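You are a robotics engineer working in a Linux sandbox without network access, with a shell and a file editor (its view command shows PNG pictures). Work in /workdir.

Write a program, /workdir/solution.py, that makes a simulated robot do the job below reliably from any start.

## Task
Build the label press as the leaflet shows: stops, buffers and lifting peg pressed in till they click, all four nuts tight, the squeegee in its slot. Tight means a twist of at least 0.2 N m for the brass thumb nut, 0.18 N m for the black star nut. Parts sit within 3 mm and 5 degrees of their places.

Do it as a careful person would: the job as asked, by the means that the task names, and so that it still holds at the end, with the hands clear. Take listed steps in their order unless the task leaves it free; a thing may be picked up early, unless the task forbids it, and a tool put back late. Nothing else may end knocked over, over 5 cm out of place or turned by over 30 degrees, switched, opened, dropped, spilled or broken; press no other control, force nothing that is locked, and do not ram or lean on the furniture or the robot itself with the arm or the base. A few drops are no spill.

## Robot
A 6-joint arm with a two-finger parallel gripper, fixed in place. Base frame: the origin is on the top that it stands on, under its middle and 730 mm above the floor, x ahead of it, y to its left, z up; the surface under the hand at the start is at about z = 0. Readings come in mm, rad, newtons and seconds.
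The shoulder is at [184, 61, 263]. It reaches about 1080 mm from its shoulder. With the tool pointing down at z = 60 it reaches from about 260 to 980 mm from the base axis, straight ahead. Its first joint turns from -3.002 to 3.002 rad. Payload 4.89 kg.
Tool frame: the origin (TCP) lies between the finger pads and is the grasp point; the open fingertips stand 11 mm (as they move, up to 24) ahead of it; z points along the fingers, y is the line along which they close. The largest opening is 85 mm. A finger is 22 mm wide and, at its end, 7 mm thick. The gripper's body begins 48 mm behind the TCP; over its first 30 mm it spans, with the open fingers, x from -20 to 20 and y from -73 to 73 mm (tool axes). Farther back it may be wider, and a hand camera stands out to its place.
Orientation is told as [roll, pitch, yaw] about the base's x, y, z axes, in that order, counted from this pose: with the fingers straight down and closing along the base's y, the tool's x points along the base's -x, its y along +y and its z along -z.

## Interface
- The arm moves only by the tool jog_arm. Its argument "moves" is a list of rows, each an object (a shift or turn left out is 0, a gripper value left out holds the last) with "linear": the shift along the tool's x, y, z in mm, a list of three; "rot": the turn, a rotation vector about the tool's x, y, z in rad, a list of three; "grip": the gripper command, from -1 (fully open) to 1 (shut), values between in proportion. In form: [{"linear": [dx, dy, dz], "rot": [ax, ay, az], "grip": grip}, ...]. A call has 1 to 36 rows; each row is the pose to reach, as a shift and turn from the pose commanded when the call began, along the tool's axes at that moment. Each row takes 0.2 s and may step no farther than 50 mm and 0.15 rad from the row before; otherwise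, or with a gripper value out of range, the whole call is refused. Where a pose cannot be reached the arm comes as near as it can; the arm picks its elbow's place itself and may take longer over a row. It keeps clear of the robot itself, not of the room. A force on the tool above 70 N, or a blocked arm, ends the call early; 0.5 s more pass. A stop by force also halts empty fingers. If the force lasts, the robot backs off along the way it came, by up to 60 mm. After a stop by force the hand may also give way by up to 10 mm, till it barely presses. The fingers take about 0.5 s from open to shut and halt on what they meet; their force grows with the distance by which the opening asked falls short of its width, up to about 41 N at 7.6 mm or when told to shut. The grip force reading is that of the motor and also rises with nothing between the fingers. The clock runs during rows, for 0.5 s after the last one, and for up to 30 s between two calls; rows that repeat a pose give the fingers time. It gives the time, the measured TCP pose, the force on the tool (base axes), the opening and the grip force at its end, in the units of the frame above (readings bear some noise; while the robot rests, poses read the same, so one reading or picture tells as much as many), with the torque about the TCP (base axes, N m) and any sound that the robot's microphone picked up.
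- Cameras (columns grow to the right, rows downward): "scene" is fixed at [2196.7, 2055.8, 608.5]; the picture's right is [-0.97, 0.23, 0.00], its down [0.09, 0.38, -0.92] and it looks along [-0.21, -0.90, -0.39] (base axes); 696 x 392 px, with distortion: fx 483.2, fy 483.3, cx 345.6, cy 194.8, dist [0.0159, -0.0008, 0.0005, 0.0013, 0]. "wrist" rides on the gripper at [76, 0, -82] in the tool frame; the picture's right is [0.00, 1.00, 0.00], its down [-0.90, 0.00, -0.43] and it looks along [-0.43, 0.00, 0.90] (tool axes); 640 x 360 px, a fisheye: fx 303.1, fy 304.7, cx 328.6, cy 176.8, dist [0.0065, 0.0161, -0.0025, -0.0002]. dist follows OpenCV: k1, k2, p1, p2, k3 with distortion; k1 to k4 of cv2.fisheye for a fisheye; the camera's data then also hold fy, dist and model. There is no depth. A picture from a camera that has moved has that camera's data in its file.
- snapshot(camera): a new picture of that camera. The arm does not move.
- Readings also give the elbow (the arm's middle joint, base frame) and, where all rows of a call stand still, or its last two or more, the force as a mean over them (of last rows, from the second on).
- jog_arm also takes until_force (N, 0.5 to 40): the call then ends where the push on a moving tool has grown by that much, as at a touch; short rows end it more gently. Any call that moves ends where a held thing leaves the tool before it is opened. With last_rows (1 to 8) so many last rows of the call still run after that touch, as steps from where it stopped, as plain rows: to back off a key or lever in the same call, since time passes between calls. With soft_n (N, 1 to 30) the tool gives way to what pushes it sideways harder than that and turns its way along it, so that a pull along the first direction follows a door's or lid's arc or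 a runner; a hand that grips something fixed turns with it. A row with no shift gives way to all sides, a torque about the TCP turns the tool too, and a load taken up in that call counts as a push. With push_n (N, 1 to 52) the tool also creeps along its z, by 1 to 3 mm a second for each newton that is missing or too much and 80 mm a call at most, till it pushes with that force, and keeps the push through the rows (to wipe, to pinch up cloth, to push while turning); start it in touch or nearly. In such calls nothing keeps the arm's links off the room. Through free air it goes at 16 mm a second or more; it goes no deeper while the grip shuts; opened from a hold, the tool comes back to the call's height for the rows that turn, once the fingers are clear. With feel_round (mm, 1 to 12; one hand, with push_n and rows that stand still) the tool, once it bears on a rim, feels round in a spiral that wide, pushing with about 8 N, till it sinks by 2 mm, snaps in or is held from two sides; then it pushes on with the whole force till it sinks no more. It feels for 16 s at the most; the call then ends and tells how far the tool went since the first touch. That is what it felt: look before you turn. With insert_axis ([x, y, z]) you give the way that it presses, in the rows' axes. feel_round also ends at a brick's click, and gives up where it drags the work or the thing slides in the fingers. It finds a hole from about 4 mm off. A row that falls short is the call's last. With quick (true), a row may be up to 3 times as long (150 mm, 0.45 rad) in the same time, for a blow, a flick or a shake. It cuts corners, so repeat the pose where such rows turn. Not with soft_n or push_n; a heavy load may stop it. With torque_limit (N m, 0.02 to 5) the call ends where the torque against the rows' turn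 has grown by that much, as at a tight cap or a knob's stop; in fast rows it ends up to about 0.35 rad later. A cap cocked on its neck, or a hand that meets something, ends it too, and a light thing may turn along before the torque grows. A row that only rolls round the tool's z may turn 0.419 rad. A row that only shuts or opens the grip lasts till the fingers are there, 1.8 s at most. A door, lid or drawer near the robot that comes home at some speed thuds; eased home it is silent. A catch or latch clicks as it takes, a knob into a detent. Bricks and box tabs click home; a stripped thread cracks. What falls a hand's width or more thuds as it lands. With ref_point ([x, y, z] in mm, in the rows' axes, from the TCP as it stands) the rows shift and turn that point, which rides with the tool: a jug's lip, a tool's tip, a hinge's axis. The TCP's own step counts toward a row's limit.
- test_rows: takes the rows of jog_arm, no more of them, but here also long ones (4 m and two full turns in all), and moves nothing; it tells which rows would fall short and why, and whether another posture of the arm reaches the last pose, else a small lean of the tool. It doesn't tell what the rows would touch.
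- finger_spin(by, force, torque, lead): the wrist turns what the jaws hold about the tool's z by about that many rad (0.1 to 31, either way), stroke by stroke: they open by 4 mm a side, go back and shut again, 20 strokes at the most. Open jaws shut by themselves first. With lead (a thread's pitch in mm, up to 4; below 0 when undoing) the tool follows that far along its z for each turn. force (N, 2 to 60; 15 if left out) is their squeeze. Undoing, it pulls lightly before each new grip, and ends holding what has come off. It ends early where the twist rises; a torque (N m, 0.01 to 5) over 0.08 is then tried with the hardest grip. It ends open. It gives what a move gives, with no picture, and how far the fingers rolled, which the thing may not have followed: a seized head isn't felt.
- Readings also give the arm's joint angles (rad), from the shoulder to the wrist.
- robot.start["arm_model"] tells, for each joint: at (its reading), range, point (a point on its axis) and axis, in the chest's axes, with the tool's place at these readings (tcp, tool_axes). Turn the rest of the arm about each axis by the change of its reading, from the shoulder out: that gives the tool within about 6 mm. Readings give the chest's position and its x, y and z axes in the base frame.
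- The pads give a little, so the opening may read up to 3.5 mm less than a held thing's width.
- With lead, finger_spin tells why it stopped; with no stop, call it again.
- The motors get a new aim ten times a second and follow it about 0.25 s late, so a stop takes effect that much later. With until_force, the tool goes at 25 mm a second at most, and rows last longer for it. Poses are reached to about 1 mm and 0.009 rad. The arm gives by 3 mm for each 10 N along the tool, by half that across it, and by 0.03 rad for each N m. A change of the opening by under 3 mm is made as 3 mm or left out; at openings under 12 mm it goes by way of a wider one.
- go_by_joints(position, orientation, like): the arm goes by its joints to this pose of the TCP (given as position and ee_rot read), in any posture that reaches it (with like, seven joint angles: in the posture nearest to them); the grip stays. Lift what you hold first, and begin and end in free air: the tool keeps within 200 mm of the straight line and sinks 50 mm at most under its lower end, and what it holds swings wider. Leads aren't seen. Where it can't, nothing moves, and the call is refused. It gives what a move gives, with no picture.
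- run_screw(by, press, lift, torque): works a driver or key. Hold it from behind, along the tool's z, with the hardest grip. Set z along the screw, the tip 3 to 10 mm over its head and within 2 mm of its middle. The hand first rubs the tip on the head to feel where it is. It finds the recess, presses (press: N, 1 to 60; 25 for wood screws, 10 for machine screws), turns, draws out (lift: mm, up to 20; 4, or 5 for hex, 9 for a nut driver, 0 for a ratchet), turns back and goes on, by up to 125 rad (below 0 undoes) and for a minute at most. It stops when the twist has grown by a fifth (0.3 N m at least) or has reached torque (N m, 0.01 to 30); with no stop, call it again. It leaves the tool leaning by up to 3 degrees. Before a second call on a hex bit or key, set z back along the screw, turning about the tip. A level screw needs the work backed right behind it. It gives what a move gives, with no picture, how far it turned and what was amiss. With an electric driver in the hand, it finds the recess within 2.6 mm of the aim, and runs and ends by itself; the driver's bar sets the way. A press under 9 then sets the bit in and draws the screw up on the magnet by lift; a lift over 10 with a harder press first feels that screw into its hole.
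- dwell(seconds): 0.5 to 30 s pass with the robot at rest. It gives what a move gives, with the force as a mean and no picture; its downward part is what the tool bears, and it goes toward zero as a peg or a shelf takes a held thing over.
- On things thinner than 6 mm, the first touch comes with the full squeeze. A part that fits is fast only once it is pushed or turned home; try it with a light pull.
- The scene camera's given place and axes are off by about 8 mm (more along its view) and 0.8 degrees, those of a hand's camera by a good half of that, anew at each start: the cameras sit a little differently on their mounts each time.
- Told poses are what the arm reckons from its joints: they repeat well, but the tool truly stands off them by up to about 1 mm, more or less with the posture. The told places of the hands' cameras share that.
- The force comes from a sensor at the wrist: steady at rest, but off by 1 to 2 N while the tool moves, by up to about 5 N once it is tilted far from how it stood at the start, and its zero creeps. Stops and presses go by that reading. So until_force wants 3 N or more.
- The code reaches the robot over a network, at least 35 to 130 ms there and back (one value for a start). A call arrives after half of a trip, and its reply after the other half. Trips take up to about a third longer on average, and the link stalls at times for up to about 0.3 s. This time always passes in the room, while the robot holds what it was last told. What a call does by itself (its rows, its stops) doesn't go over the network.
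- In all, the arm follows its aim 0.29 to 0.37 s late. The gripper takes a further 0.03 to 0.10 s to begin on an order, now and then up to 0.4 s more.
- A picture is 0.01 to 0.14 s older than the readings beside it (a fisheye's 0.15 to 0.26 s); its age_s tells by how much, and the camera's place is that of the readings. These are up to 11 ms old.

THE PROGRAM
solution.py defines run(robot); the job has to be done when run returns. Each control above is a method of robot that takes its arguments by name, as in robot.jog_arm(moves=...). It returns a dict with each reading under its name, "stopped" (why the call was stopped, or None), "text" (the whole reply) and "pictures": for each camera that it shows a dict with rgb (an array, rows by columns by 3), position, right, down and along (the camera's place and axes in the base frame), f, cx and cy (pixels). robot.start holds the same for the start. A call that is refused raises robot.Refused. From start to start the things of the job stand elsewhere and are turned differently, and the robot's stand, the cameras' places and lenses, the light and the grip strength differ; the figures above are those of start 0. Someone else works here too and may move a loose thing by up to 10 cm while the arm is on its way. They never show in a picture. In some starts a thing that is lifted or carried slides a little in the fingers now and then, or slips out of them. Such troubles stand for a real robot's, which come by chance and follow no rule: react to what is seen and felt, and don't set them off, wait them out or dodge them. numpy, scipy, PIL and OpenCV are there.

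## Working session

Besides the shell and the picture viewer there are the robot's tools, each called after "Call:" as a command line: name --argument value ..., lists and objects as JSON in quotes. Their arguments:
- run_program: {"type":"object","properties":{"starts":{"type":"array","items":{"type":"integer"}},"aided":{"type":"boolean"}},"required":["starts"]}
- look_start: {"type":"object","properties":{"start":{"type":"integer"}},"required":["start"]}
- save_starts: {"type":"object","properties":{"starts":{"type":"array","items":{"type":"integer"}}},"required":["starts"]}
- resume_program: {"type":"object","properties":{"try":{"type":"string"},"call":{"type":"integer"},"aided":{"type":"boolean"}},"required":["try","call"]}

Start 0 reads:
time: 0.0
position: [427.4, -443.8, 242.0]
ee_rot: [-0.002, -0.002, 0.0]
contact_force: [0.0, 0.0, 0.0]
moment: [0.0, 0.0, 0.0]
finger_gap: 85.1
grip_force: 0.0
joint angles: [-1.115, 0.276, 0.0, 1.794, 2.073, 1.569, -1.115]
elbow: [117.1, -101.0, 672.1]
chest position: [0.0, 0.0, 263.0]
chest axes: [[1.0, 0.0, 0.0], [0.0, 1.0, 0.0], [0.0, 0.0, 1.0]]
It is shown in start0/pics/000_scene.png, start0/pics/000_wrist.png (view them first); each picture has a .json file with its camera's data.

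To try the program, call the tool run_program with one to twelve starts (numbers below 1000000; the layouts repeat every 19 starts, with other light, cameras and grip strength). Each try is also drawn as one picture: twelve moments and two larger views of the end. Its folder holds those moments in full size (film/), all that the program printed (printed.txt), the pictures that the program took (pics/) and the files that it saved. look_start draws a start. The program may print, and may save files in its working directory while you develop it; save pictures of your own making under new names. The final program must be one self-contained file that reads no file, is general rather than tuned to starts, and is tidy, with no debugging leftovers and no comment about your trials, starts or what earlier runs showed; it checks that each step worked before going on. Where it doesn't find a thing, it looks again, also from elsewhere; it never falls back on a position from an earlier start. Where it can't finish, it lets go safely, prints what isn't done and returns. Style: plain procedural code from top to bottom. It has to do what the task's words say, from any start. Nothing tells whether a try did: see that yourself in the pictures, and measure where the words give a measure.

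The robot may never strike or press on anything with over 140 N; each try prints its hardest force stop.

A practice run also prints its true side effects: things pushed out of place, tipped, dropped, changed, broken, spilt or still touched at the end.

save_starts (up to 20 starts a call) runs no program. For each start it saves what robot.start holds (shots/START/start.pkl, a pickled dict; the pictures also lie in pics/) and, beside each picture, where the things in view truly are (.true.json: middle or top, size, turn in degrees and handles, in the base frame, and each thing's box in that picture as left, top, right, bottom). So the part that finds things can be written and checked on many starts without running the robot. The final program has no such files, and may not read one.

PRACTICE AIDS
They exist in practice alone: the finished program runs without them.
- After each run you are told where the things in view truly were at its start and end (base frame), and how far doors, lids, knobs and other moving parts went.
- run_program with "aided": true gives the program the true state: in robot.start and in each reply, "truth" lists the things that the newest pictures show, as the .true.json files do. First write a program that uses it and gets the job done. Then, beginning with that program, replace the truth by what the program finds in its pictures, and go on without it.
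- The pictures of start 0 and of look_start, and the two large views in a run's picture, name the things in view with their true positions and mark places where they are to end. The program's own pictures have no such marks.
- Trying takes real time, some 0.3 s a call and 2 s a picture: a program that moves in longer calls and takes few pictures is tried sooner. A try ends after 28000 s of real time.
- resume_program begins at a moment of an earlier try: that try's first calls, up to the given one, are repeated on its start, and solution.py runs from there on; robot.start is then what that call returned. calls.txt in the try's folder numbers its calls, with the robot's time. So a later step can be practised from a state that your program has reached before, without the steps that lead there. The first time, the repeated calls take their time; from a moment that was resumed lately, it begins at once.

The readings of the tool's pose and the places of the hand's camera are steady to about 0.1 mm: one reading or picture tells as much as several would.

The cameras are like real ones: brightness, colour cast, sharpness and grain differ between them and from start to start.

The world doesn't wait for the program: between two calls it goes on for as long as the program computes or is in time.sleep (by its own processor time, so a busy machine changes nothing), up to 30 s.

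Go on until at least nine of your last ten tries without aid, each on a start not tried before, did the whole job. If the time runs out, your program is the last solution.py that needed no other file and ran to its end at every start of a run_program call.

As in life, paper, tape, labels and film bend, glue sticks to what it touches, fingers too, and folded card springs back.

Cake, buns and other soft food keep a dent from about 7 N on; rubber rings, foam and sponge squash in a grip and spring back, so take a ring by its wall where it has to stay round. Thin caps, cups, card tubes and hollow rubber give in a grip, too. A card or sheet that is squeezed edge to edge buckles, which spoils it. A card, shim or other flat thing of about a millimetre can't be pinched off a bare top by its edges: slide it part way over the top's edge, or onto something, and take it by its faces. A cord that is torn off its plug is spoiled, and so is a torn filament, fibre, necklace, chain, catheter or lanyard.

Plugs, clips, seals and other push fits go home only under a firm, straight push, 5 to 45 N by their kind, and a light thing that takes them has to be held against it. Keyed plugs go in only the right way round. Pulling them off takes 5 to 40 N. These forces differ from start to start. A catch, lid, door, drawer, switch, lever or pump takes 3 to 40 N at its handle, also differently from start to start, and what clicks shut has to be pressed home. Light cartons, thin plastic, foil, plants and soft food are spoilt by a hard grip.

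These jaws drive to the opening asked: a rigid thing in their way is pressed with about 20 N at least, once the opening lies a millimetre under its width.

```bash
cd /workdir; ls -laR . | head -50; cat start0/pics/*.json; nproc; free -g; python3 -c "import cv2, scipy, numpy; print(cv2.__version__, scipy.__version__, numpy.__version__)"; python3 --version; pip list 2>/dev/null
```

```text
.:
total 16
drwxr-xr-x  4 agent agent 4096 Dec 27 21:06 .
drwxr-xr-x 22 root  root  4096 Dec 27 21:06 ..
drwxr-xr-x  2 agent agent 4096 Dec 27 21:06 pics
drwxr-xr-x  3 agent agent 4096 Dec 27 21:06 start0

./pics:
total 8
drwxr-xr-x 2 agent agent 4096 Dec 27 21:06 .
drwxr-xr-x 4 agent agent 4096 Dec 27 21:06 ..

./start0:
total 12
drwxr-xr-x 3 agent agent 4096 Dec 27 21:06 .
drwxr-xr-x 4 agent agent 4096 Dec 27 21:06 ..
drwxr-xr-x 2 agent agent 4096 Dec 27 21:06 pics

./start0/pics:
total 700
drwxr-xr-x 2 agent agent   4096 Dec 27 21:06 .
drwxr-xr-x 3 agent agent   4096 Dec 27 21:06 ..
-rw-r--r-- 1 agent agent    273 Jan  1  1970 000_scene.json
-rw-r--r-- 1 agent agent 379151 Jan  1  1970 000_scene.png
-rw-r--r-- 1 agent agent    269 Jan  1  1970 000_wrist.json
-rw-r--r-- 1 agent agent 317914 Jan  1  1970 000_wrist.png
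{"position": [2196.7, 2055.8, 608.5], "right": [-0.9738, 0.2274, 0.0], "down": [0.088, 0.3767, -0.9221], "along": [-0.2097, -0.898, -0.3869], "f": 483.2, "cx": 345.6, "cy": 194.8, "fy": 483.3, "dist": [0.0159, -0.0008, 0.0005, 0.0013, 0], "model": "radial", "age_s": 0.095}{"position": [351.0, -443.8, 323.3], "right": [-0.0026, 1.0, -0.0013], "down": [0.9019, 0.003, 0.432], "along": [0.432, -0.0001, -0.9019], "f": 303.1, "cx": 328.6, "cy": 176.8, "fy": 304.7, "dist": [0.0065, 0.0161, -0.0025, -0.0002], "model": "fisheye", "age_s": 0.185}2
               total        used        free      shared  buff/cache   available
Mem:               3           0           3           0           0           3
Swap:              0           0           0
4.12.0 1.16.1 2.3.5
Python 3.13.15
```

View /workdir/start0/pics/000_scene.png

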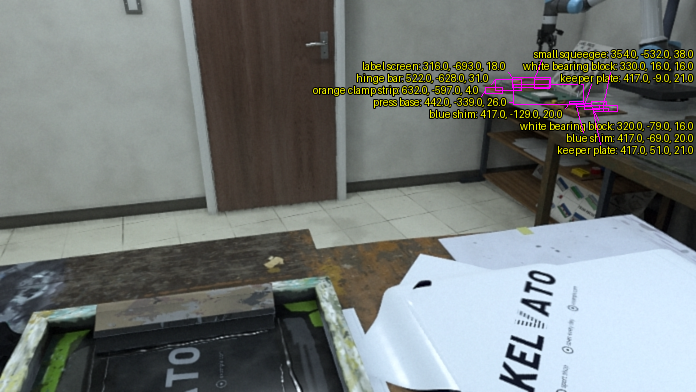

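View /workdir/start0/pics/000_wrist.png

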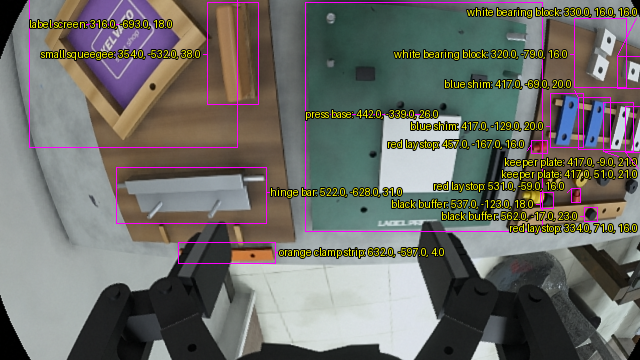

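Call:
save_starts --starts '[0,1,2,3,4,5,6,7,8,9,10,11,12,13,14,15,16,17,18]'

```text
shots/0: start.pkl, pics/000_scene.true.json, pics/000_wrist.true.json
shots/1: start.pkl, pics/000_scene.true.json, pics/000_wrist.true.json
shots/2: start.pkl, pics/000_scene.true.json, pics/000_wrist.true.json
shots/3: start.pkl, pics/000_scene.true.json, pics/000_wrist.true.json
shots/4: start.pkl, pics/000_scene.true.json, pics/000_wrist.true.json
shots/5: start.pkl, pics/000_scene.true.json, pics/000_wrist.true.json
shots/6: start.pkl, pics/000_scene.true.json, pics/000_wrist.true.json
shots/7: start.pkl, pics/000_scene.true.json, pics/000_wrist.true.json
shots/8: start.pkl, pics/000_scene.true.json, pics/000_wrist.true.json
shots/9: start.pkl, pics/000_scene.true.json, pics/000_wrist.true.json
shots/10: start.pkl, pics/000_scene.true.json, pics/000_wrist.true.json
shots/11: start.pkl, pics/000_scene.true.json, pics/000_wrist.true.json
shots/12: start.pkl, pics/000_scene.true.json, pics/000_wrist.true.json
shots/13: start.pkl, pics/000_scene.true.json, pics/000_wrist.true.json
shots/14: start.pkl, pics/000_scene.true.json, pics/000_wrist.true.json
shots/15: start.pkl, pics/000_scene.true.json, pics/000_wrist.true.json
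shots/16: start.pkl, pics/000_scene.true.json, pics/000_wrist.true.json
shots/17: start.pkl, pics/000_scene.true.json, pics/000_wrist.true.json
shots/18: start.pkl, pics/000_scene.true.json, pics/000_wrist.true.json
```

Call:
look_start --start 1

```text
time: 0.0
position: [466.5, -136.4, 309.9]
ee_rot: [0.0, 0.0, 0.0]
contact_force: [0.0, 0.0, 0.0]
moment: [0.0, 0.0, 0.0]
finger_gap: 85.1
grip_force: 0.0
joint angles: [-0.641, -0.147, 0.0, 2.059, 1.913, 1.571, -0.641]
elbow: [14.0, 43.0, 683.1]
chest position: [-0.0, 0.1, 262.9]
chest axes: [[1.0, 0.0, 0.0], [0.0, 1.0, 0.0], [0.0, 0.0, 1.0]]
pictures: runs/002_start1/pics/000_scene.png, runs/002_start1/pics/000_wrist.png
```

```bash
cd /workdir; ls -R shots/0 runs; cat shots/0/pics/000_wrist.true.json; echo; cat shots/0/pics/000_scene.true.json; python3 -c "
import pickle
d=pickle.load(open('shots/0/start.pkl','rb'))
for k,v in d.items():
    if k!='pictures': print(k,repr(v))
for k,v in d['pictures'].items(): print(k,{a:(b if a!='rgb' else b.shape) for a,b in v.items()})
"
```

```text
runs:
002_start1

runs/002_start1:
pics

runs/002_start1/pics:
000_scene.json
000_scene.png
000_wrist.json
000_wrist.png

shots/0:
pics
start.pkl

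shots/0/pics:
000_scene.json
000_scene.png
000_scene.true.json
000_wrist.json
000_wrist.png
000_wrist.true.json
{"time_s": 0.0, "things": [{"name": "press base", "centre": [442.0, -339.0, 26.0], "size": [250.0, 270.0, 52.0], "yaw": 90.0, "tilt": 0, "foot_top_z": [0.0, 52.0], "box": [305, 2, 542, 231]}, {"name": "blue shim", "centre": [417.0, -129.0, 20.0], "size": [26.0, 66.0, 5.0], "yaw": 90.0, "tilt": 0, "foot_top_z": [17.0, 22.0], "box": [550, 93, 583, 147]}, {"name": "white bearing block", "centre": [320.0, -79.0, 16.0], "size": [26.0, 66.0, 15.0], "yaw": 77.0, "tilt": 0, "foot_top_z": [9.0, 24.0], "box": [574, 18, 626, 87]}, {"name": "keeper plate", "centre": [417.0, -9.0, 21.0], "size": [26.0, 66.0, 8.0], "yaw": 90.0, "tilt": 0, "foot_top_z": [17.0, 25.0], "box": [603, 102, 633, 151]}, {"name": "blue shim", "centre": [417.0, -69.0, 20.0], "size": [26.0, 66.0, 5.0], "yaw": 90.0, "tilt": 0, "foot_top_z": [17.0, 22.0], "box": [578, 97, 610, 149]}, {"name": "white bearing block", "centre": [330.0, 16.0, 16.0], "size": [26.0, 66.0, 15.0], "yaw": -180.0, "tilt": 0, "foot_top_z": [9.0, 24.0], "box": [617, 56, 655, 88]}, {"name": "keeper plate", "centre": [417.0, 51.0, 21.0], "size": [26.0, 66.0, 8.0], "yaw": 90.0, "tilt": 0, "foot_top_z": [17.0, 25.0], "box": [625, 106, 652, 152]}, {"name": "hinge bar", "centre": [522.0, -628.0, 31.0], "size": [222.0, 55.0, 44.0], "yaw": 93.0, "tilt": 0, "foot_top_z": [9.0, 53.0], "box": [116, 167, 266, 223]}, {"name": "label screen", "centre": [316.0, -693.0, 18.0], "size": [170.0, 190.0, 18.0], "yaw": 129.0, "tilt": 0, "foot_top_z": [9.0, 27.0], "box": [29, -100, 237, 147]}, {"name": "orange clamp strip", "centre": [632.0, -597.0, 4.0], "size": [150.0, 20.0, 8.0], "yaw": 95.0, "tilt": 180, "foot_top_z": [0.0, 8.0], "box": [178, 242, 275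, 263]}, {"name": "small squeegee", "centre": [354.0, -532.0, 38.0], "size": [16.0, 90.0, 58.0], "yaw": 93.0, "tilt": 0, "foot_top_z": [9.0, 67.0], "box": [207, 2, 258, 104]}, {"name": "red lay stop", "centre": [334.0, 71.0, 16.0], "size": [14.0, 14.0, 20.0], "yaw": 12.0, "tilt": 91, "foot_top_z": [8.0, 24.0], "box": [648, 74, 659, 89]}, {"name": "red lay stop", "centre": [457.0, -167.0, 16.0], "size": [14.0, 14.0, 20.0], "yaw": 20.0, "tilt": 91, "foot_top_z": [8.0, 24.0], "box": [531, 140, 547, 153]}, {"name": "red lay stop", "centre": [531.0, -59.0, 16.0], "size": [14.0, 14.0, 20.0], "yaw": -65.0, "tilt": 91, "foot_top_z": [8.0, 24.0], "box": [571, 188, 580, 202]}, {"name": "black buffer", "centre": [562.0, -17.0, 23.0], "size": [18.0, 18.0, 22.0], "yaw": 90.0, "tilt": 0, "foot_top_z": [12.0, 34.0], "box": [584, 207, 597, 221]}, {"name": "black buffer", "centre": [537.0, -123.0, 18.0], "size": [18.0, 18.0, 22.0], "yaw": 165.0, "tilt": 91, "foot_top_z": [7.0, 28.0], "box": [540, 192, 553, 208]}]}
{"time_s": 0.0, "things": [{"name": "press base", "centre": [442.0, -339.0, 26.0], "size": [250.0, 270.0, 52.0], "yaw": 90.0, "tilt": 0, "foot_top_z": [0.0, 52.0], "box": [513, 84, 583, 104]}, {"name": "blue shim", "centre": [417.0, -129.0, 20.0], "size": [26.0, 66.0, 5.0], "yaw": 90.0, "tilt": 0, "foot_top_z": [17.0, 22.0], "box": [569, 101, 583, 103]}, {"name": "white bearing block", "centre": [320.0, -79.0, 16.0], "size": [26.0, 66.0, 15.0], "yaw": 77.0, "tilt": 0, "foot_top_z": [9.0, 24.0], "box": [591, 101, 606, 105]}, {"name": "keeper plate", "centre": [417.0, -9.0, 21.0], "size": [26.0, 66.0, 8.0], "yaw": 90.0, "tilt": 0, "foot_top_z": [17.0, 25.0], "box": [584, 105, 599, 109]}, {"name": "blue shim", "centre": [417.0, -69.0, 20.0], "size": [26.0, 66.0, 5.0], "yaw": 90.0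, "tilt": 0, "foot_top_z": [17.0, 22.0], "box": [576, 103, 591, 106]}, {"name": "white bearing block", "centre": [330.0, 16.0, 16.0], "size": [26.0, 66.0, 15.0], "yaw": -180.0, "tilt": 0, "foot_top_z": [9.0, 24.0], "box": [603, 105, 617, 111]}, {"name": "keeper plate", "centre": [417.0, 51.0, 21.0], "size": [26.0, 66.0, 8.0], "yaw": 90.0, "tilt": 0, "foot_top_z": [17.0, 25.0], "box": [593, 108, 608, 111]}, {"name": "hinge bar", "centre": [522.0, -628.0, 31.0], "size": [222.0, 55.0, 44.0], "yaw": 93.0, "tilt": 0, "foot_top_z": [9.0, 53.0], "box": [495, 79, 521, 90]}, {"name": "label screen", "centre": [316.0, -693.0, 18.0], "size": [170.0, 190.0, 18.0], "yaw": 129.0, "tilt": 0, "foot_top_z": [9.0, 27.0], "box": [512, 77, 550, 87]}, {"name": "orange clamp strip", "centre": [632.0, -597.0, 4.0], "size": [150.0, 20.0, 8.0], "yaw": 95.0, "tilt": 180, "foot_top_z": [0.0, 8.0], "box": [485, 87, 502, 93]}, {"name": "small squeegee", "centre": [354.0, -532.0, 38.0], "size": [16.0, 90.0, 58.0], "yaw": 93.0, "tilt": 0, "foot_top_z": [9.0, 67.0], "box": [534, 79, 549, 88]}, {"name": "red lay stop", "centre": [334.0, 71.0, 16.0], "size": [14.0, 14.0, 20.0], "yaw": 12.0, "tilt": 91, "foot_top_z": [8.0, 24.0]}, {"name": "red lay stop", "centre": [457.0, -167.0, 16.0], "size": [14.0, 14.0, 20.0], "yaw": 20.0, "tilt": 91, "foot_top_z": [8.0, 24.0]}, {"name": "red lay stop", "centre": [531.0, -59.0, 16.0], "size": [14.0, 14.0, 20.0], "yaw": -65.0, "tilt": 91, "foot_top_z": [8.0, 24.0]}, {"name": "black buffer", "centre": [562.0, -17.0, 23.0], "size": [18.0, 18.0, 22.0], "yaw": 90.0, "tilt": 0, "foot_top_z": [12.0, 34.0]}, {"name": "black buffer", "centre": [537.0, -123.0, 18.0], "size": [18.0, 18.0, 22.0], "yaw": 165.0, "tilt": 91, "foot_top_z": [7.0, 28.0]}]}stopped None
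text 'time: 0.0\nposition: [427.4, -443.8, 242.0]\nee_rot: [-0.002, -0.002, 0.0]\ncontact_force: [0.0, 0.0, 0.0]\nmoment: [0.0, 0.0, 0.0]\nfinger_gap: 85.1\ngrip_force: 0.0\njoint angles: [-1.115, 0.276, 0.0, 1.794, 2.073, 1.569, -1.115]\nelbow: [117.1, -101.0, 672.1]\nchest position: [0.0, 0.0, 263.0]\nchest axes: [[1.0, 0.0, 0.0], [0.0, 1.0, 0.0], [0.0, 0.0, 1.0]]'
time 0.0
position [427.4, -443.8, 242.0]
ee_rot [-0.002, -0.002, 0.0]
contact_force [0.0, 0.0, 0.0]
moment [0.0, 0.0, 0.0]
finger_gap 85.1
grip_force 0.0
joint angles [-1.115, 0.276, 0.0, 1.794, 2.073, 1.569, -1.115]
elbow [117.1, -101.0, 672.1]
chest position [0.0, 0.0, 263.0]
chest axes [[1.0, 0.0, 0.0], [0.0, 1.0, 0.0], [0.0, 0.0, 1.0]]
arm_model {'at': [-1.11439, 0.27646, 0.0, 1.79507, 2.0731, 1.56975, -1.11527], 'range': [[-2.96706, 2.96706], [-1.65806, 1.95477], [0.0, 0.0], [0.03491, 2.86234], [-1.15192, 4.76475], [-2.96706, 2.96706], [-3.05433, 3.05433]], 'point': [[60.0, 0.0, 0.0], [183.9, 60.8, 0.0], [183.9, 60.8, 0.0], [117.4, -101.0, 408.9], [268.9, -409.7, 220.8], [382.9, -353.8, 220.8], [427.2, -443.6, 120.9]], 'axis': [[0.0, 0.0, 1.0], [0.8977, 0.4407, 0.0], [0.0, 0.0, 0.0], [0.8977, 0.4407, 0.0], [-0.8977, -0.4407, 0.0], [-0.4407, 0.8977, -0.0016], [0.0017, -0.001, -1.0]], 'slides': [False, False, False, False, False, False, False], 'tcp': [427.4, -443.8, -21.1], 'tool_axes': [[-1.0, -0.0008, -0.0017], [-0.0008, 1.0, -0.001], [0.0017, -0.001, -1.0]]}
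scene {'position': array([2196.7, 2055.8,  608.5]), 'right': array([-0.9738,  0.2274,  0.    ]), 'down': array([ 0.088 ,  0.3767, -0.9221]), 'along': array([-0.2097, -0.898 , -0.3869]), 'f': 483.2, 'cx': 345.6, 'cy': 194.8, 'fy': 483.3, 'dist': array([ 0.0159, -0.0008,  0.0005,  0.0013,  0.    ]), 'model': 'radial', 'age_s': 0.095, 'rgb': (392, 696, 3)}
wrist {'position': array([ 351. , -443.8,  323.3]), 'right': array([-0.0026,  1.    , -0.0013]), 'down': array([0.9019, 0.003 , 0.432 ]), 'along': array([ 4.320e-01, -1.000e-04, -9.019e-01]), 'f': 303.1, 'cx': 328.6, 'cy': 176.8, 'fy': 304.7, 'dist': array([ 0.0065,  0.0161, -0.0025, -0.0002]), 'model': 'fisheye', 'age_s': 0.185, 'rgb': (360, 640, 3)}
```

View /workdir/runs/002_start1/pics/000_wrist.png

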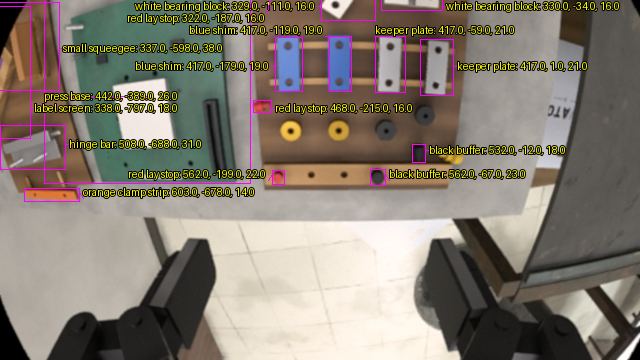

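View /workdir/runs/002_start1/pics/000_scene.png

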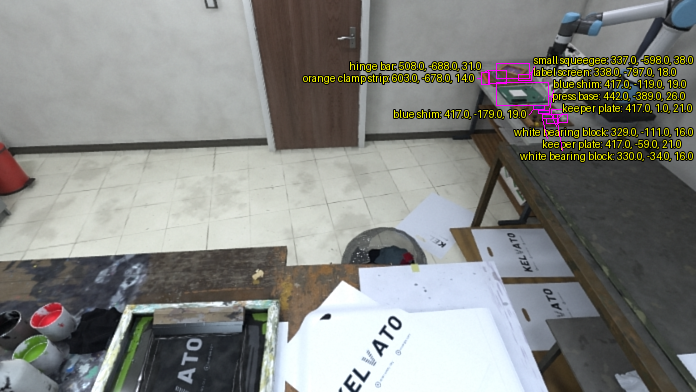

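```bash
cd /workdir; mkdir -p dev; python3 -c "
import pickle, json, numpy as np, cv2
ims=[]
for s in range(19):
    d=pickle.load(open(f'shots/{s}/start.pkl','rb'))
    ims.append(d['pictures']['wrist']['rgb'])
    p=d['pictures']['wrist']
    print(s,d['position'],d['ee_rot'],p['f'],p['fy'],p['cx'],p['cy'],p['dist'], d['pictures']['scene']['position'])
ims.append(ims[0]*0)
for k in range(0,20,6):
    sub=ims[k:k+6]
    while len(sub)<6: sub.append(ims[0]*0)
    m=np.vstack([np.hstack(sub[i:i+2]) for i in range(0,6,2)])
    cv2.imwrite(f'dev/m{k//6}.png',m[:,:,::-1])
"
python3 -c "
import json
for s in range(19):
    T={}
    for c in ['wrist','scene']:
        for t in json.load(open(f'/workdir/shots/{s}/pics/000_{c}.true.json'))['things']:
            T[(t['name'],tuple(t['centre']))]=t
    print('---',s)
    for k in sorted(T):
        t=T[k]; print('  ',t['name'],t['centre'],t['size'],t['yaw'],t['tilt'],t['foot_top_z'],{a:b for a,b in t.items() if a not in ('name','centre','size','yaw','tilt','foot_top_z','box')})
" > dev/truth_all.txt; head -130 dev/truth_all.txt
```

```text
0 [427.4, -443.8, 242.0] [-0.002, -0.002, 0.0] 303.1 304.7 328.6 176.8 [ 0.0065  0.0161 -0.0025 -0.0002] [2196.7 2055.8  608.5]
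1 [466.5, -136.4, 309.9] [0.0, 0.0, 0.0] 303.1 304.7 328.6 176.8 [ 0.0065  0.0161 -0.0025 -0.0002] [1863.2 1905.7 1171.3]
2 [389.8, -233.4, 247.6] [0.0, 0.001, -0.002] 303.1 304.7 328.6 176.8 [ 0.0065  0.0161 -0.0025 -0.0002] [1450.3 1813.5 1359.5]
3 [368.5, -415.3, 251.6] [0.0, 0.0, 0.0] 303.1 304.7 328.6 176.8 [ 0.0065  0.0161 -0.0025 -0.0002] [1417.8 1828.4 1349.6]
4 [412.9, -454.1, 254.3] [0.0, 0.0, 0.002] 303.1 304.7 328.6 176.8 [ 0.0065  0.0161 -0.0025 -0.0002] [1804.  2096.3  490.7]
5 [246.1, -553.2, 268.3] [0.0, 0.0, 0.0] 303.1 304.7 328.6 176.8 [ 0.0065  0.0161 -0.0025 -0.0002] [2416.1 2099.4 1060. ]
6 [63.1, -637.2, 300.8] [0.0, 0.0, -0.001] 303.1 304.7 328.6 176.8 [ 0.0065  0.0161 -0.0025 -0.0002] [2266.7 2664.6  926.2]
7 [350.8, -394.7, 261.2] [0.0, 0.0, 0.0] 303.1 304.7 328.6 176.8 [ 0.0065  0.0161 -0.0025 -0.0002] [2434.8 2090.5 1053.3]
8 [634.3, 27.4, 303.0] [0.0, 0.0, 0.0] 303.1 304.7 328.6 176.8 [ 0.0065  0.0161 -0.0025 -0.0002] [3392.8 1622.6 1269.2]
9 [275.3, -362.2, 341.8] [0.002, 0.0, -0.002] 303.1 304.7 328.6 176.8 [ 0.0065  0.0161 -0.0025 -0.0002] [2311.3 2124.3 1072. ]
10 [395.5, -313.2, 321.0] [0.0, 0.002, 0.0] 303.1 304.7 328.6 176.8 [ 0.0065  0.0161 -0.0025 -0.0002] [2435.6 2132.8  914.2]
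11 [617.6, -146.0, 288.7] [0.0, 0.0, 0.0] 303.1 304.7 328.6 176.8 [ 0.0065  0.0161 -0.0025 -0.0002] [2152.4 2009.7  802.2]
12 [432.3, -44.8, 282.1] [-0.002, -0.002, 0.0] 303.1 304.7 328.6 176.8 [ 0.0065  0.0161 -0.0025 -0.0002] [2699.5 2072.9  540.4]
13 [144.2, -517.3, 262.2] [0.0, -0.002, 0.004] 303.1 304.7 328.6 176.8 [ 0.0065  0.0161 -0.0025 -0.0002] [2015.9 2046.6  534.1]
14 [172.7, -566.6, 299.6] [0.0, 0.0, -0.002] 303.1 304.7 328.6 176.8 [ 0.0065  0.0161 -0.0025 -0.0002] [2235.  2326.1  569. ]
15 [517.3, -146.3, 297.7] [0.0, 0.002, 0.0] 303.1 304.7 328.6 176.8 [ 0.0065  0.0161 -0.0025 -0.0002] [1987.5 2069.6  846.9]
16 [455.2, -228.5, 326.1] [0.0, 0.004, 0.0] 303.1 304.7 328.6 176.8 [ 0.0065  0.0161 -0.0025 -0.0002] [1783.4 2034.9 1591.2]
17 [435.5, -15.5, 278.5] [-0.002, -0.002, 0.002] 303.1 304.7 328.6 176.8 [ 0.0065  0.0161 -0.0025 -0.0002] [1767.6 2079.7 1568.8]
18 [509.4, -315.9, 317.1] [-0.006, 0.002, -0.002] 303.1 304.7 328.6 176.8 [ 0.0065  0.0161 -0.0025 -0.0002] [2432.7 1895.3  657.6]
--- 0
   black buffer [537.0, -123.0, 18.0] [18.0, 18.0, 22.0] 165.0 91 [7.0, 28.0] {}
   black buffer [562.0, -17.0, 23.0] [18.0, 18.0, 22.0] 90.0 0 [12.0, 34.0] {}
   blue shim [417.0, -129.0, 20.0] [26.0, 66.0, 5.0] 90.0 0 [17.0, 22.0] {}
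   blue shim [417.0, -69.0, 20.0] [26.0, 66.0, 5.0] 90.0 0 [17.0, 22.0] {}
   hinge bar [522.0, -628.0, 31.0] [222.0, 55.0, 44.0] 93.0 0 [9.0, 53.0] {}
   keeper plate [417.0, -9.0, 21.0] [26.0, 66.0, 8.0] 90.0 0 [17.0, 25.0] {}
   keeper plate [417.0, 51.0, 21.0] [26.0, 66.0, 8.0] 90.0 0 [17.0, 25.0] {}
   label screen [316.0, -693.0, 18.0] [170.0, 190.0, 18.0] 129.0 0 [9.0, 27.0] {}
   orange clamp strip [632.0, -597.0, 4.0] [150.0, 20.0, 8.0] 95.0 180 [0.0, 8.0] {}
   press base [442.0, -339.0, 26.0] [250.0, 270.0, 52.0] 90.0 0 [0.0, 52.0] {}
   red lay stop [334.0, 71.0, 16.0] [14.0, 14.0, 20.0] 12.0 91 [8.0, 24.0] {}
   red lay stop [457.0, -167.0, 16.0] [14.0, 14.0, 20.0] 20.0 91 [8.0, 24.0] {}
   red lay stop [531.0, -59.0, 16.0] [14.0, 14.0, 20.0] -65.0 91 [8.0, 24.0] {}
   small squeegee [354.0, -532.0, 38.0] [16.0, 90.0, 58.0] 93.0 0 [9.0, 67.0] {}
   white bearing block [320.0, -79.0, 16.0] [26.0, 66.0, 15.0] 77.0 0 [9.0, 24.0] {}
   white bearing block [330.0, 16.0, 16.0] [26.0, 66.0, 15.0] -180.0 0 [9.0, 24.0] {}
--- 1
   black buffer [532.0, -12.0, 18.0] [18.0, 18.0, 22.0] -172.0 91 [9.0, 27.0] {}
   black buffer [562.0, -67.0, 23.0] [18.0, 18.0, 22.0] 90.0 0 [12.0, 34.0] {}
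   blue shim [417.0, -179.0, 19.0] [26.0, 66.0, 5.0] 90.0 0 [17.0, 22.0] {}
   blue shim [417.0, -119.0, 19.0] [26.0, 66.0, 5.0] 90.0 0 [17.0, 22.0] {}
   hinge bar [508.0, -688.0, 31.0] [222.0, 55.0, 44.0] 95.0 0 [9.0, 53.0] {}
   keeper plate [417.0, -59.0, 21.0] [26.0, 66.0, 8.0] 90.0 0 [17.0, 25.0] {}
   keeper plate [417.0, 1.0, 21.0] [26.0, 66.0, 8.0] 90.0 0 [17.0, 25.0] {}
   label screen [338.0, -797.0, 18.0] [170.0, 190.0, 18.0] 44.0 0 [9.0, 27.0] {}
   orange clamp strip [603.0, -678.0, 14.0] [150.0, 20.0, 8.0] 87.0 10 [0.0, 28.0] {}
   press base [442.0, -389.0, 26.0] [250.0, 270.0, 52.0] 90.0 0 [0.0, 52.0] {}
   red lay stop [322.0, -187.0, 16.0] [14.0, 14.0, 20.0] 82.0 91 [9.0, 23.0] {}
   red lay stop [468.0, -215.0, 16.0] [14.0, 14.0, 20.0] -79.0 91 [9.0, 23.0] {}
   red lay stop [562.0, -199.0, 22.0] [14.0, 14.0, 20.0] 90.0 0 [12.0, 32.0] {}
   small squeegee [337.0, -598.0, 38.0] [16.0, 90.0, 58.0] 95.0 0 [9.0, 67.0] {}
   white bearing block [329.0, -111.0, 16.0] [26.0, 66.0, 15.0] 56.0 0 [9.0, 24.0] {}
   white bearing block [330.0, -34.0, 16.0] [26.0, 66.0, 15.0] -180.0 0 [9.0, 24.0] {}
--- 2
   black buffer [491.0, -109.0, 18.0] [18.0, 18.0, 22.0] 70.0 91 [9.0, 27.0] {}
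   black buffer [563.0, -160.0, 23.0] [18.0, 18.0, 22.0] -65.0 0 [12.0, 34.0] {}
   blue shim [417.0, -229.0, 20.0] [26.0, 66.0, 5.0] 90.0 0 [17.0, 22.0] {}
   blue shim [417.0, -169.0, 20.0] [26.0, 66.0, 5.0] 90.0 0 [17.0, 22.0] {}
   hinge bar [523.0, -728.0, 31.0] [222.0, 55.0, 44.0] 91.0 0 [9.0, 53.0] {}
   keeper plate [417.0, -109.0, 21.0] [26.0, 66.0, 8.0] 90.0 0 [17.0, 25.0] {}
   keeper plate [417.0, -49.0, 21.0] [26.0, 66.0, 8.0] 90.0 0 [17.0, 25.0] {}
   label screen [346.0, -860.0, 18.0] [170.0, 190.0, 18.0] -41.0 1 [7.0, 29.0] {}
   orange clamp strip [590.0, -727.0, 21.0] [150.0, 20.0, 8.0] 91.0 0 [17.0, 25.0] {}
   press base [467.0, -426.0, 26.0] [250.0, 270.0, 52.0] -91.0 0 [0.0, 52.0] {}
   red lay stop [343.0, -247.0, 16.0] [14.0, 14.0, 20.0] -163.0 91 [9.0, 23.0] {}
   red lay stop [399.0, -265.0, 16.0] [14.0, 14.0, 20.0] 172.0 91 [9.0, 23.0] {}
   red lay stop [531.0, -101.0, 16.0] [14.0, 14.0, 20.0] 47.0 91 [9.0, 23.0] {}
   small squeegee [387.0, -700.0, 38.0] [16.0, 90.0, 58.0] -102.0 0 [9.0, 67.0] {}
   white bearing block [324.0, -107.0, 16.0] [26.0, 66.0, 15.0] -67.0 0 [9.0, 24.0] {}
   white bearing block [330.0, -194.0, 16.0] [26.0, 66.0, 15.0] -180.0 0 [9.0, 24.0] {}
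--- 3
   black buffer [562.0, -117.0, 23.0] [18.0, 18.0, 22.0] 90.0 0 [12.0, 34.0] {}
   black buffer [562.0, -73.0, 23.0] [18.0, 18.0, 22.0] 90.0 0 [12.0, 34.0] {}
   blue shim [417.0, -229.0, 20.0] [26.0, 66.0, 5.0] 90.0 0 [17.0, 22.0] {}
   blue shim [417.0, -169.0, 20.0] [26.0, 66.0, 5.0] 90.0 0 [17.0, 22.0] {}
   brass thumb nut [519.0, -246.0, 17.0] [26.0, 26.0, 16.0] -19.0 0 [9.0, 25.0] {}
   hinge bar [524.0, -739.0, 31.0] [222.0, 55.0, 44.0] 90.0 0 [9.0, 53.0] {}
   keeper plate [417.0, -109.0, 21.0] [26.0, 66.0, 8.0] 90.0 0 [17.0, 25.0] {}
   keeper plate [417.0, -49.0, 21.0] [26.0, 66.0, 8.0] 90.0 0 [17.0, 25.0] {}
   label screen [328.0, -864.0, 18.0] [170.0, 190.0, 18.0] 36.0 0 [8.0, 28.0] {}
   orange clamp strip [594.0, -702.0, 19.0] [150.0, 20.0, 8.0] 79.0 5 [9.0, 30.0] {}
   press base [506.0, -432.0, 26.0] [250.0, 270.0, 52.0] -176.0 0 [0.0, 52.0] {}
   red lay stop [327.0, -151.0, 16.0] [14.0, 14.0, 20.0] -100.0 91 [9.0, 23.0] {}
   red lay stop [562.0, -205.0, 22.0] [14.0, 14.0, 20.0] 90.0 0 [12.0, 32.0] {}
   small squeegee [362.0, -634.0, 38.0] [16.0, 90.0, 58.0] 90.0 0 [9.0, 67.0] {}
   white bearing block [322.0, -64.0, 16.0] [26.0, 66.0, 15.0] 4.0 0 [9.0, 24.0] {}
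   white bearing block [343.0, -238.0, 16.0] [26.0, 66.0, 15.0] -17.0 0 [9.0, 24.0] {}
--- 4
   black buffer [524.0, -72.0, 18.0] [18.0, 18.0, 22.0] 164.0 91 [9.0, 27.0] {}
   black buffer [562.0, -73.0, 23.0] [18.0, 18.0, 22.0] 90.0 0 [12.0, 34.0] {}
   blue shim [417.0, -229.0, 20.0] [26.0, 66.0, 5.0] 90.0 0 [17.0, 22.0] {}
   blue shim [417.0, -169.0, 20.0] [26.0, 66.0, 5.0] 90.0 0 [17.0, 22.0] {}
   hinge bar [539.0, -860.0, 31.0] [222.0, 55.0, 44.0] 83.0 0 [9.0, 53.0] {}
   keeper plate [417.0, -109.0, 21.0] [26.0, 66.0, 8.0] 90.0 0 [17.0, 25.0] {}
   keeper plate [417.0, -49.0, 21.0] [26.0, 66.0, 8.0] 90.0 0 [17.0, 25.0] {}
   label screen [361.0, -849.0, 18.0] [170.0, 190.0, 18.0] 109.0 0 [9.0, 27.0] {}
   orange clamp strip [626.0, -730.0, 11.0] [150.0, 20.0, 8.0] -105.0 16 [-1.0, 22.0] {}
   press base [442.0, -439.0, 26.0] [250.0, 270.0, 52.0] 90.0 0 [0.0, 52.0] {}
   red lay stop [341.0, -263.0, 16.0] [14.0, 14.0, 20.0] 170.0 91 [9.0, 23.0] {}
   red lay stop [475.0, -160.0, 16.0] [14.0, 14.0, 20.0] 105.0 91 [9.0, 23.0] {}
   red lay stop [493.0, -199.0, 16.0] [14.0, 14.0, 20.0] -61.0 91 [9.0, 23.0] {}
   small squeegee [371.0, -656.0, 38.0] [16.0, 90.0, 58.0] 88.0 0 [9.0, 67.0] {}
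   white bearing block [330.0, -194.0, 16.0] [26.0, 66.0, 15.0] 180.0 0 [9.0, 24.0] {}
   white bearing block [330.0, -84.0, 16.0] [26.0, 66.0, 15.0] 180.0 0 [9.0, 24.0] {}
--- 5
   black buffer [334.0, -160.0, 18.0] [18.0, 18.0, 22.0] 0.0 91 [9.0, 27.0] {}
   black buffer [354.0, -89.0, 18.0] [18.0, 18.0, 22.0] 0.0 91 [9.0, 27.0] {}
   blue shim [417.0, -229.0, 19.0] [26.0, 66.0, 5.0] 90.0 0 [17.0, 22.0] {}
   blue shim [417.0, -169.0, 19.0] [26.0, 66.0, 5.0] 90.0 0 [17.0, 22.0] {}
   hinge bar [531.0, -750.0, 31.0] [222.0, 55.0, 44.0] -98.0 0 [9.0, 53.0] {}
   keeper plate [417.0, -109.0, 21.0] [26.0, 66.0, 8.0] 90.0 0 [17.0, 25.0] {}
   keeper plate [417.0, -49.0, 21.0] [26.0, 66.0, 8.0] 90.0 0 [17.0, 25.0] {}
   label screen [313.0, -847.0, 18.0] [170.0, 190.0, 18.0] 154.0 0 [9.0, 27.0] {}
   orange clamp strip [614.0, -739.0, 9.0] [150.0, 20.0, 8.0] -91.0 35 [0.0, 18.0] {}
   press base [442.0, -439.0, 26.0] [250.0, 270.0, 52.0] 90.0 0 [0.0, 52.0] {}
   red lay stop [478.0, -267.0, 16.0] [14.0, 14.0, 20.0] 110.0 91 [9.0, 23.0] {}
   red lay stop [532.0, -233.0, 16.0] [14.0, 14.0, 20.0] -168.0 91 [9.0, 23.0] {}
   red lay stop [562.0, -161.0, 22.0] [14.0, 14.0, 20.0] 90.0 0 [12.0, 32.0] {}
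   small squeegee [358.0, -671.0, 38.0] [16.0, 90.0, 58.0] 89.0 0 [9.0, 67.0] {}
   white bearing block [314.0, -56.0, 16.0] [26.0, 66.0, 15.0] 0.0 0 [9.0, 24.0] {}
   white bearing block [323.0, -238.0, 16.0] [26.0, 66.0, 15.0] -68.0 0 [9.0, 24.0] {}
--- 6
   black buffer [481.0, -87.0, 18.0] [18.0, 18.0, 22.0] -141.0 91 [9.0, 27.0] {}
   black star nut [285.0, -132.0, 17.0] [26.0, 26.0, 16.0] 126.0 0 [9.0, 25.0] {}
   black star nut [454.0, -44.0, 17.0] [26.0, 26.0, 16.0] 119.0 0 [9.0, 25.0] {}
   blue shim [352.0, -240.0, 20.0] [26.0, 66.0, 5.0] 87.0 0 [17.0, 22.0] {}
   blue shim [356.0, -180.0, 20.0] [26.0, 66.0, 5.0] 87.0 0 [17.0, 22.0] {}
   brass thumb nut [431.0, -197.0, 17.0] [26.0, 26.0, 16.0] -61.0 0 [9.0, 25.0] {}
   hinge bar [475.0, -743.0, 31.0] [222.0, 55.0, 44.0] 95.0 0 [9.0, 53.0] {}
   keeper plate [359.0, -120.0, 21.0] [26.0, 66.0, 8.0] 87.0 0 [17.0, 25.0] {}
   keeper plate [363.0, -61.0, 21.0] [26.0, 66.0, 8.0] 87.0 0 [17.0, 25.0] {}
   label screen [290.0, -842.0, 18.0] [170.0, 190.0, 18.0] -142.0 0 [9.0, 27.0] {}
   orange clamp strip [542.0, -691.0, 20.0] [150.0, 20.0, 8.0] 104.0 5 [9.0, 31.0] {}
   press base [392.0, -439.0, 26.0] [250.0, 270.0, 52.0] 90.0 0 [0.0, 52.0] {}
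   small squeegee [303.0, -654.0, 38.0] [16.0, 90.0, 58.0] 95.0 0 [9.0, 67.0] {}
   white bearing block [266.0, -239.0, 16.0] [26.0, 66.0, 15.0] -18.0 0 [9.0, 24.0] {}
   white bearing block [267.0, -27.0, 16.0] [26.0, 66.0, 15.0] -87.0 0 [9.0, 24.0] {}
   yellow lifting peg [509.0, -49.0, 28.0] [22.0, 22.0, 34.0] 87.0 0 [11.0, 45.0] {}
--- 7
   black buffer [546.0, -131.0, 23.0] [18.0, 18.0, 22.0] 84.0 0 [12.0, 34.0] {}
   black buffer [550.0, -87.0, 23.0] [18.0, 18.0, 22.0] 84.0 0 [12.0, 34.0] {}
   blue shim [390.0, -228.0, 19.0] [26.0, 66.0, 5.0] 84.0 0 [17.0, 22.0] {}
   blue shim [396.0, -168.0, 19.0] [26.0, 66.0, 5.0] 84.0 0 [17.0, 22.0] {}
   hinge bar [520.0, -739.0, 31.0] [222.0, 55.0, 44.0] 87.0 0 [9.0, 53.0] {}
   keeper plate [402.0, -109.0, 21.0] [26.0, 66.0, 8.0] 84.0 0 [17.0, 25.0] {}
   keeper plate [408.0, -49.0, 21.0] [26.0, 66.0, 8.0] 84.0 0 [17.0, 25.0] {}
   label screen [331.0, -853.0, 18.0] [170.0, 190.0, 18.0] -108.0 1 [8.0, 28.0] {}
   orange clamp strip [594.0, -798.0, 21.0] [150.0, 20.0, 8.0] 105.0 6 [9.0, 33.0] {}
   press base [442.0, -439.0, 26.0] [250.0, 270.0, 52.0] 90.0 0 [0.0, 52.0] {}
```

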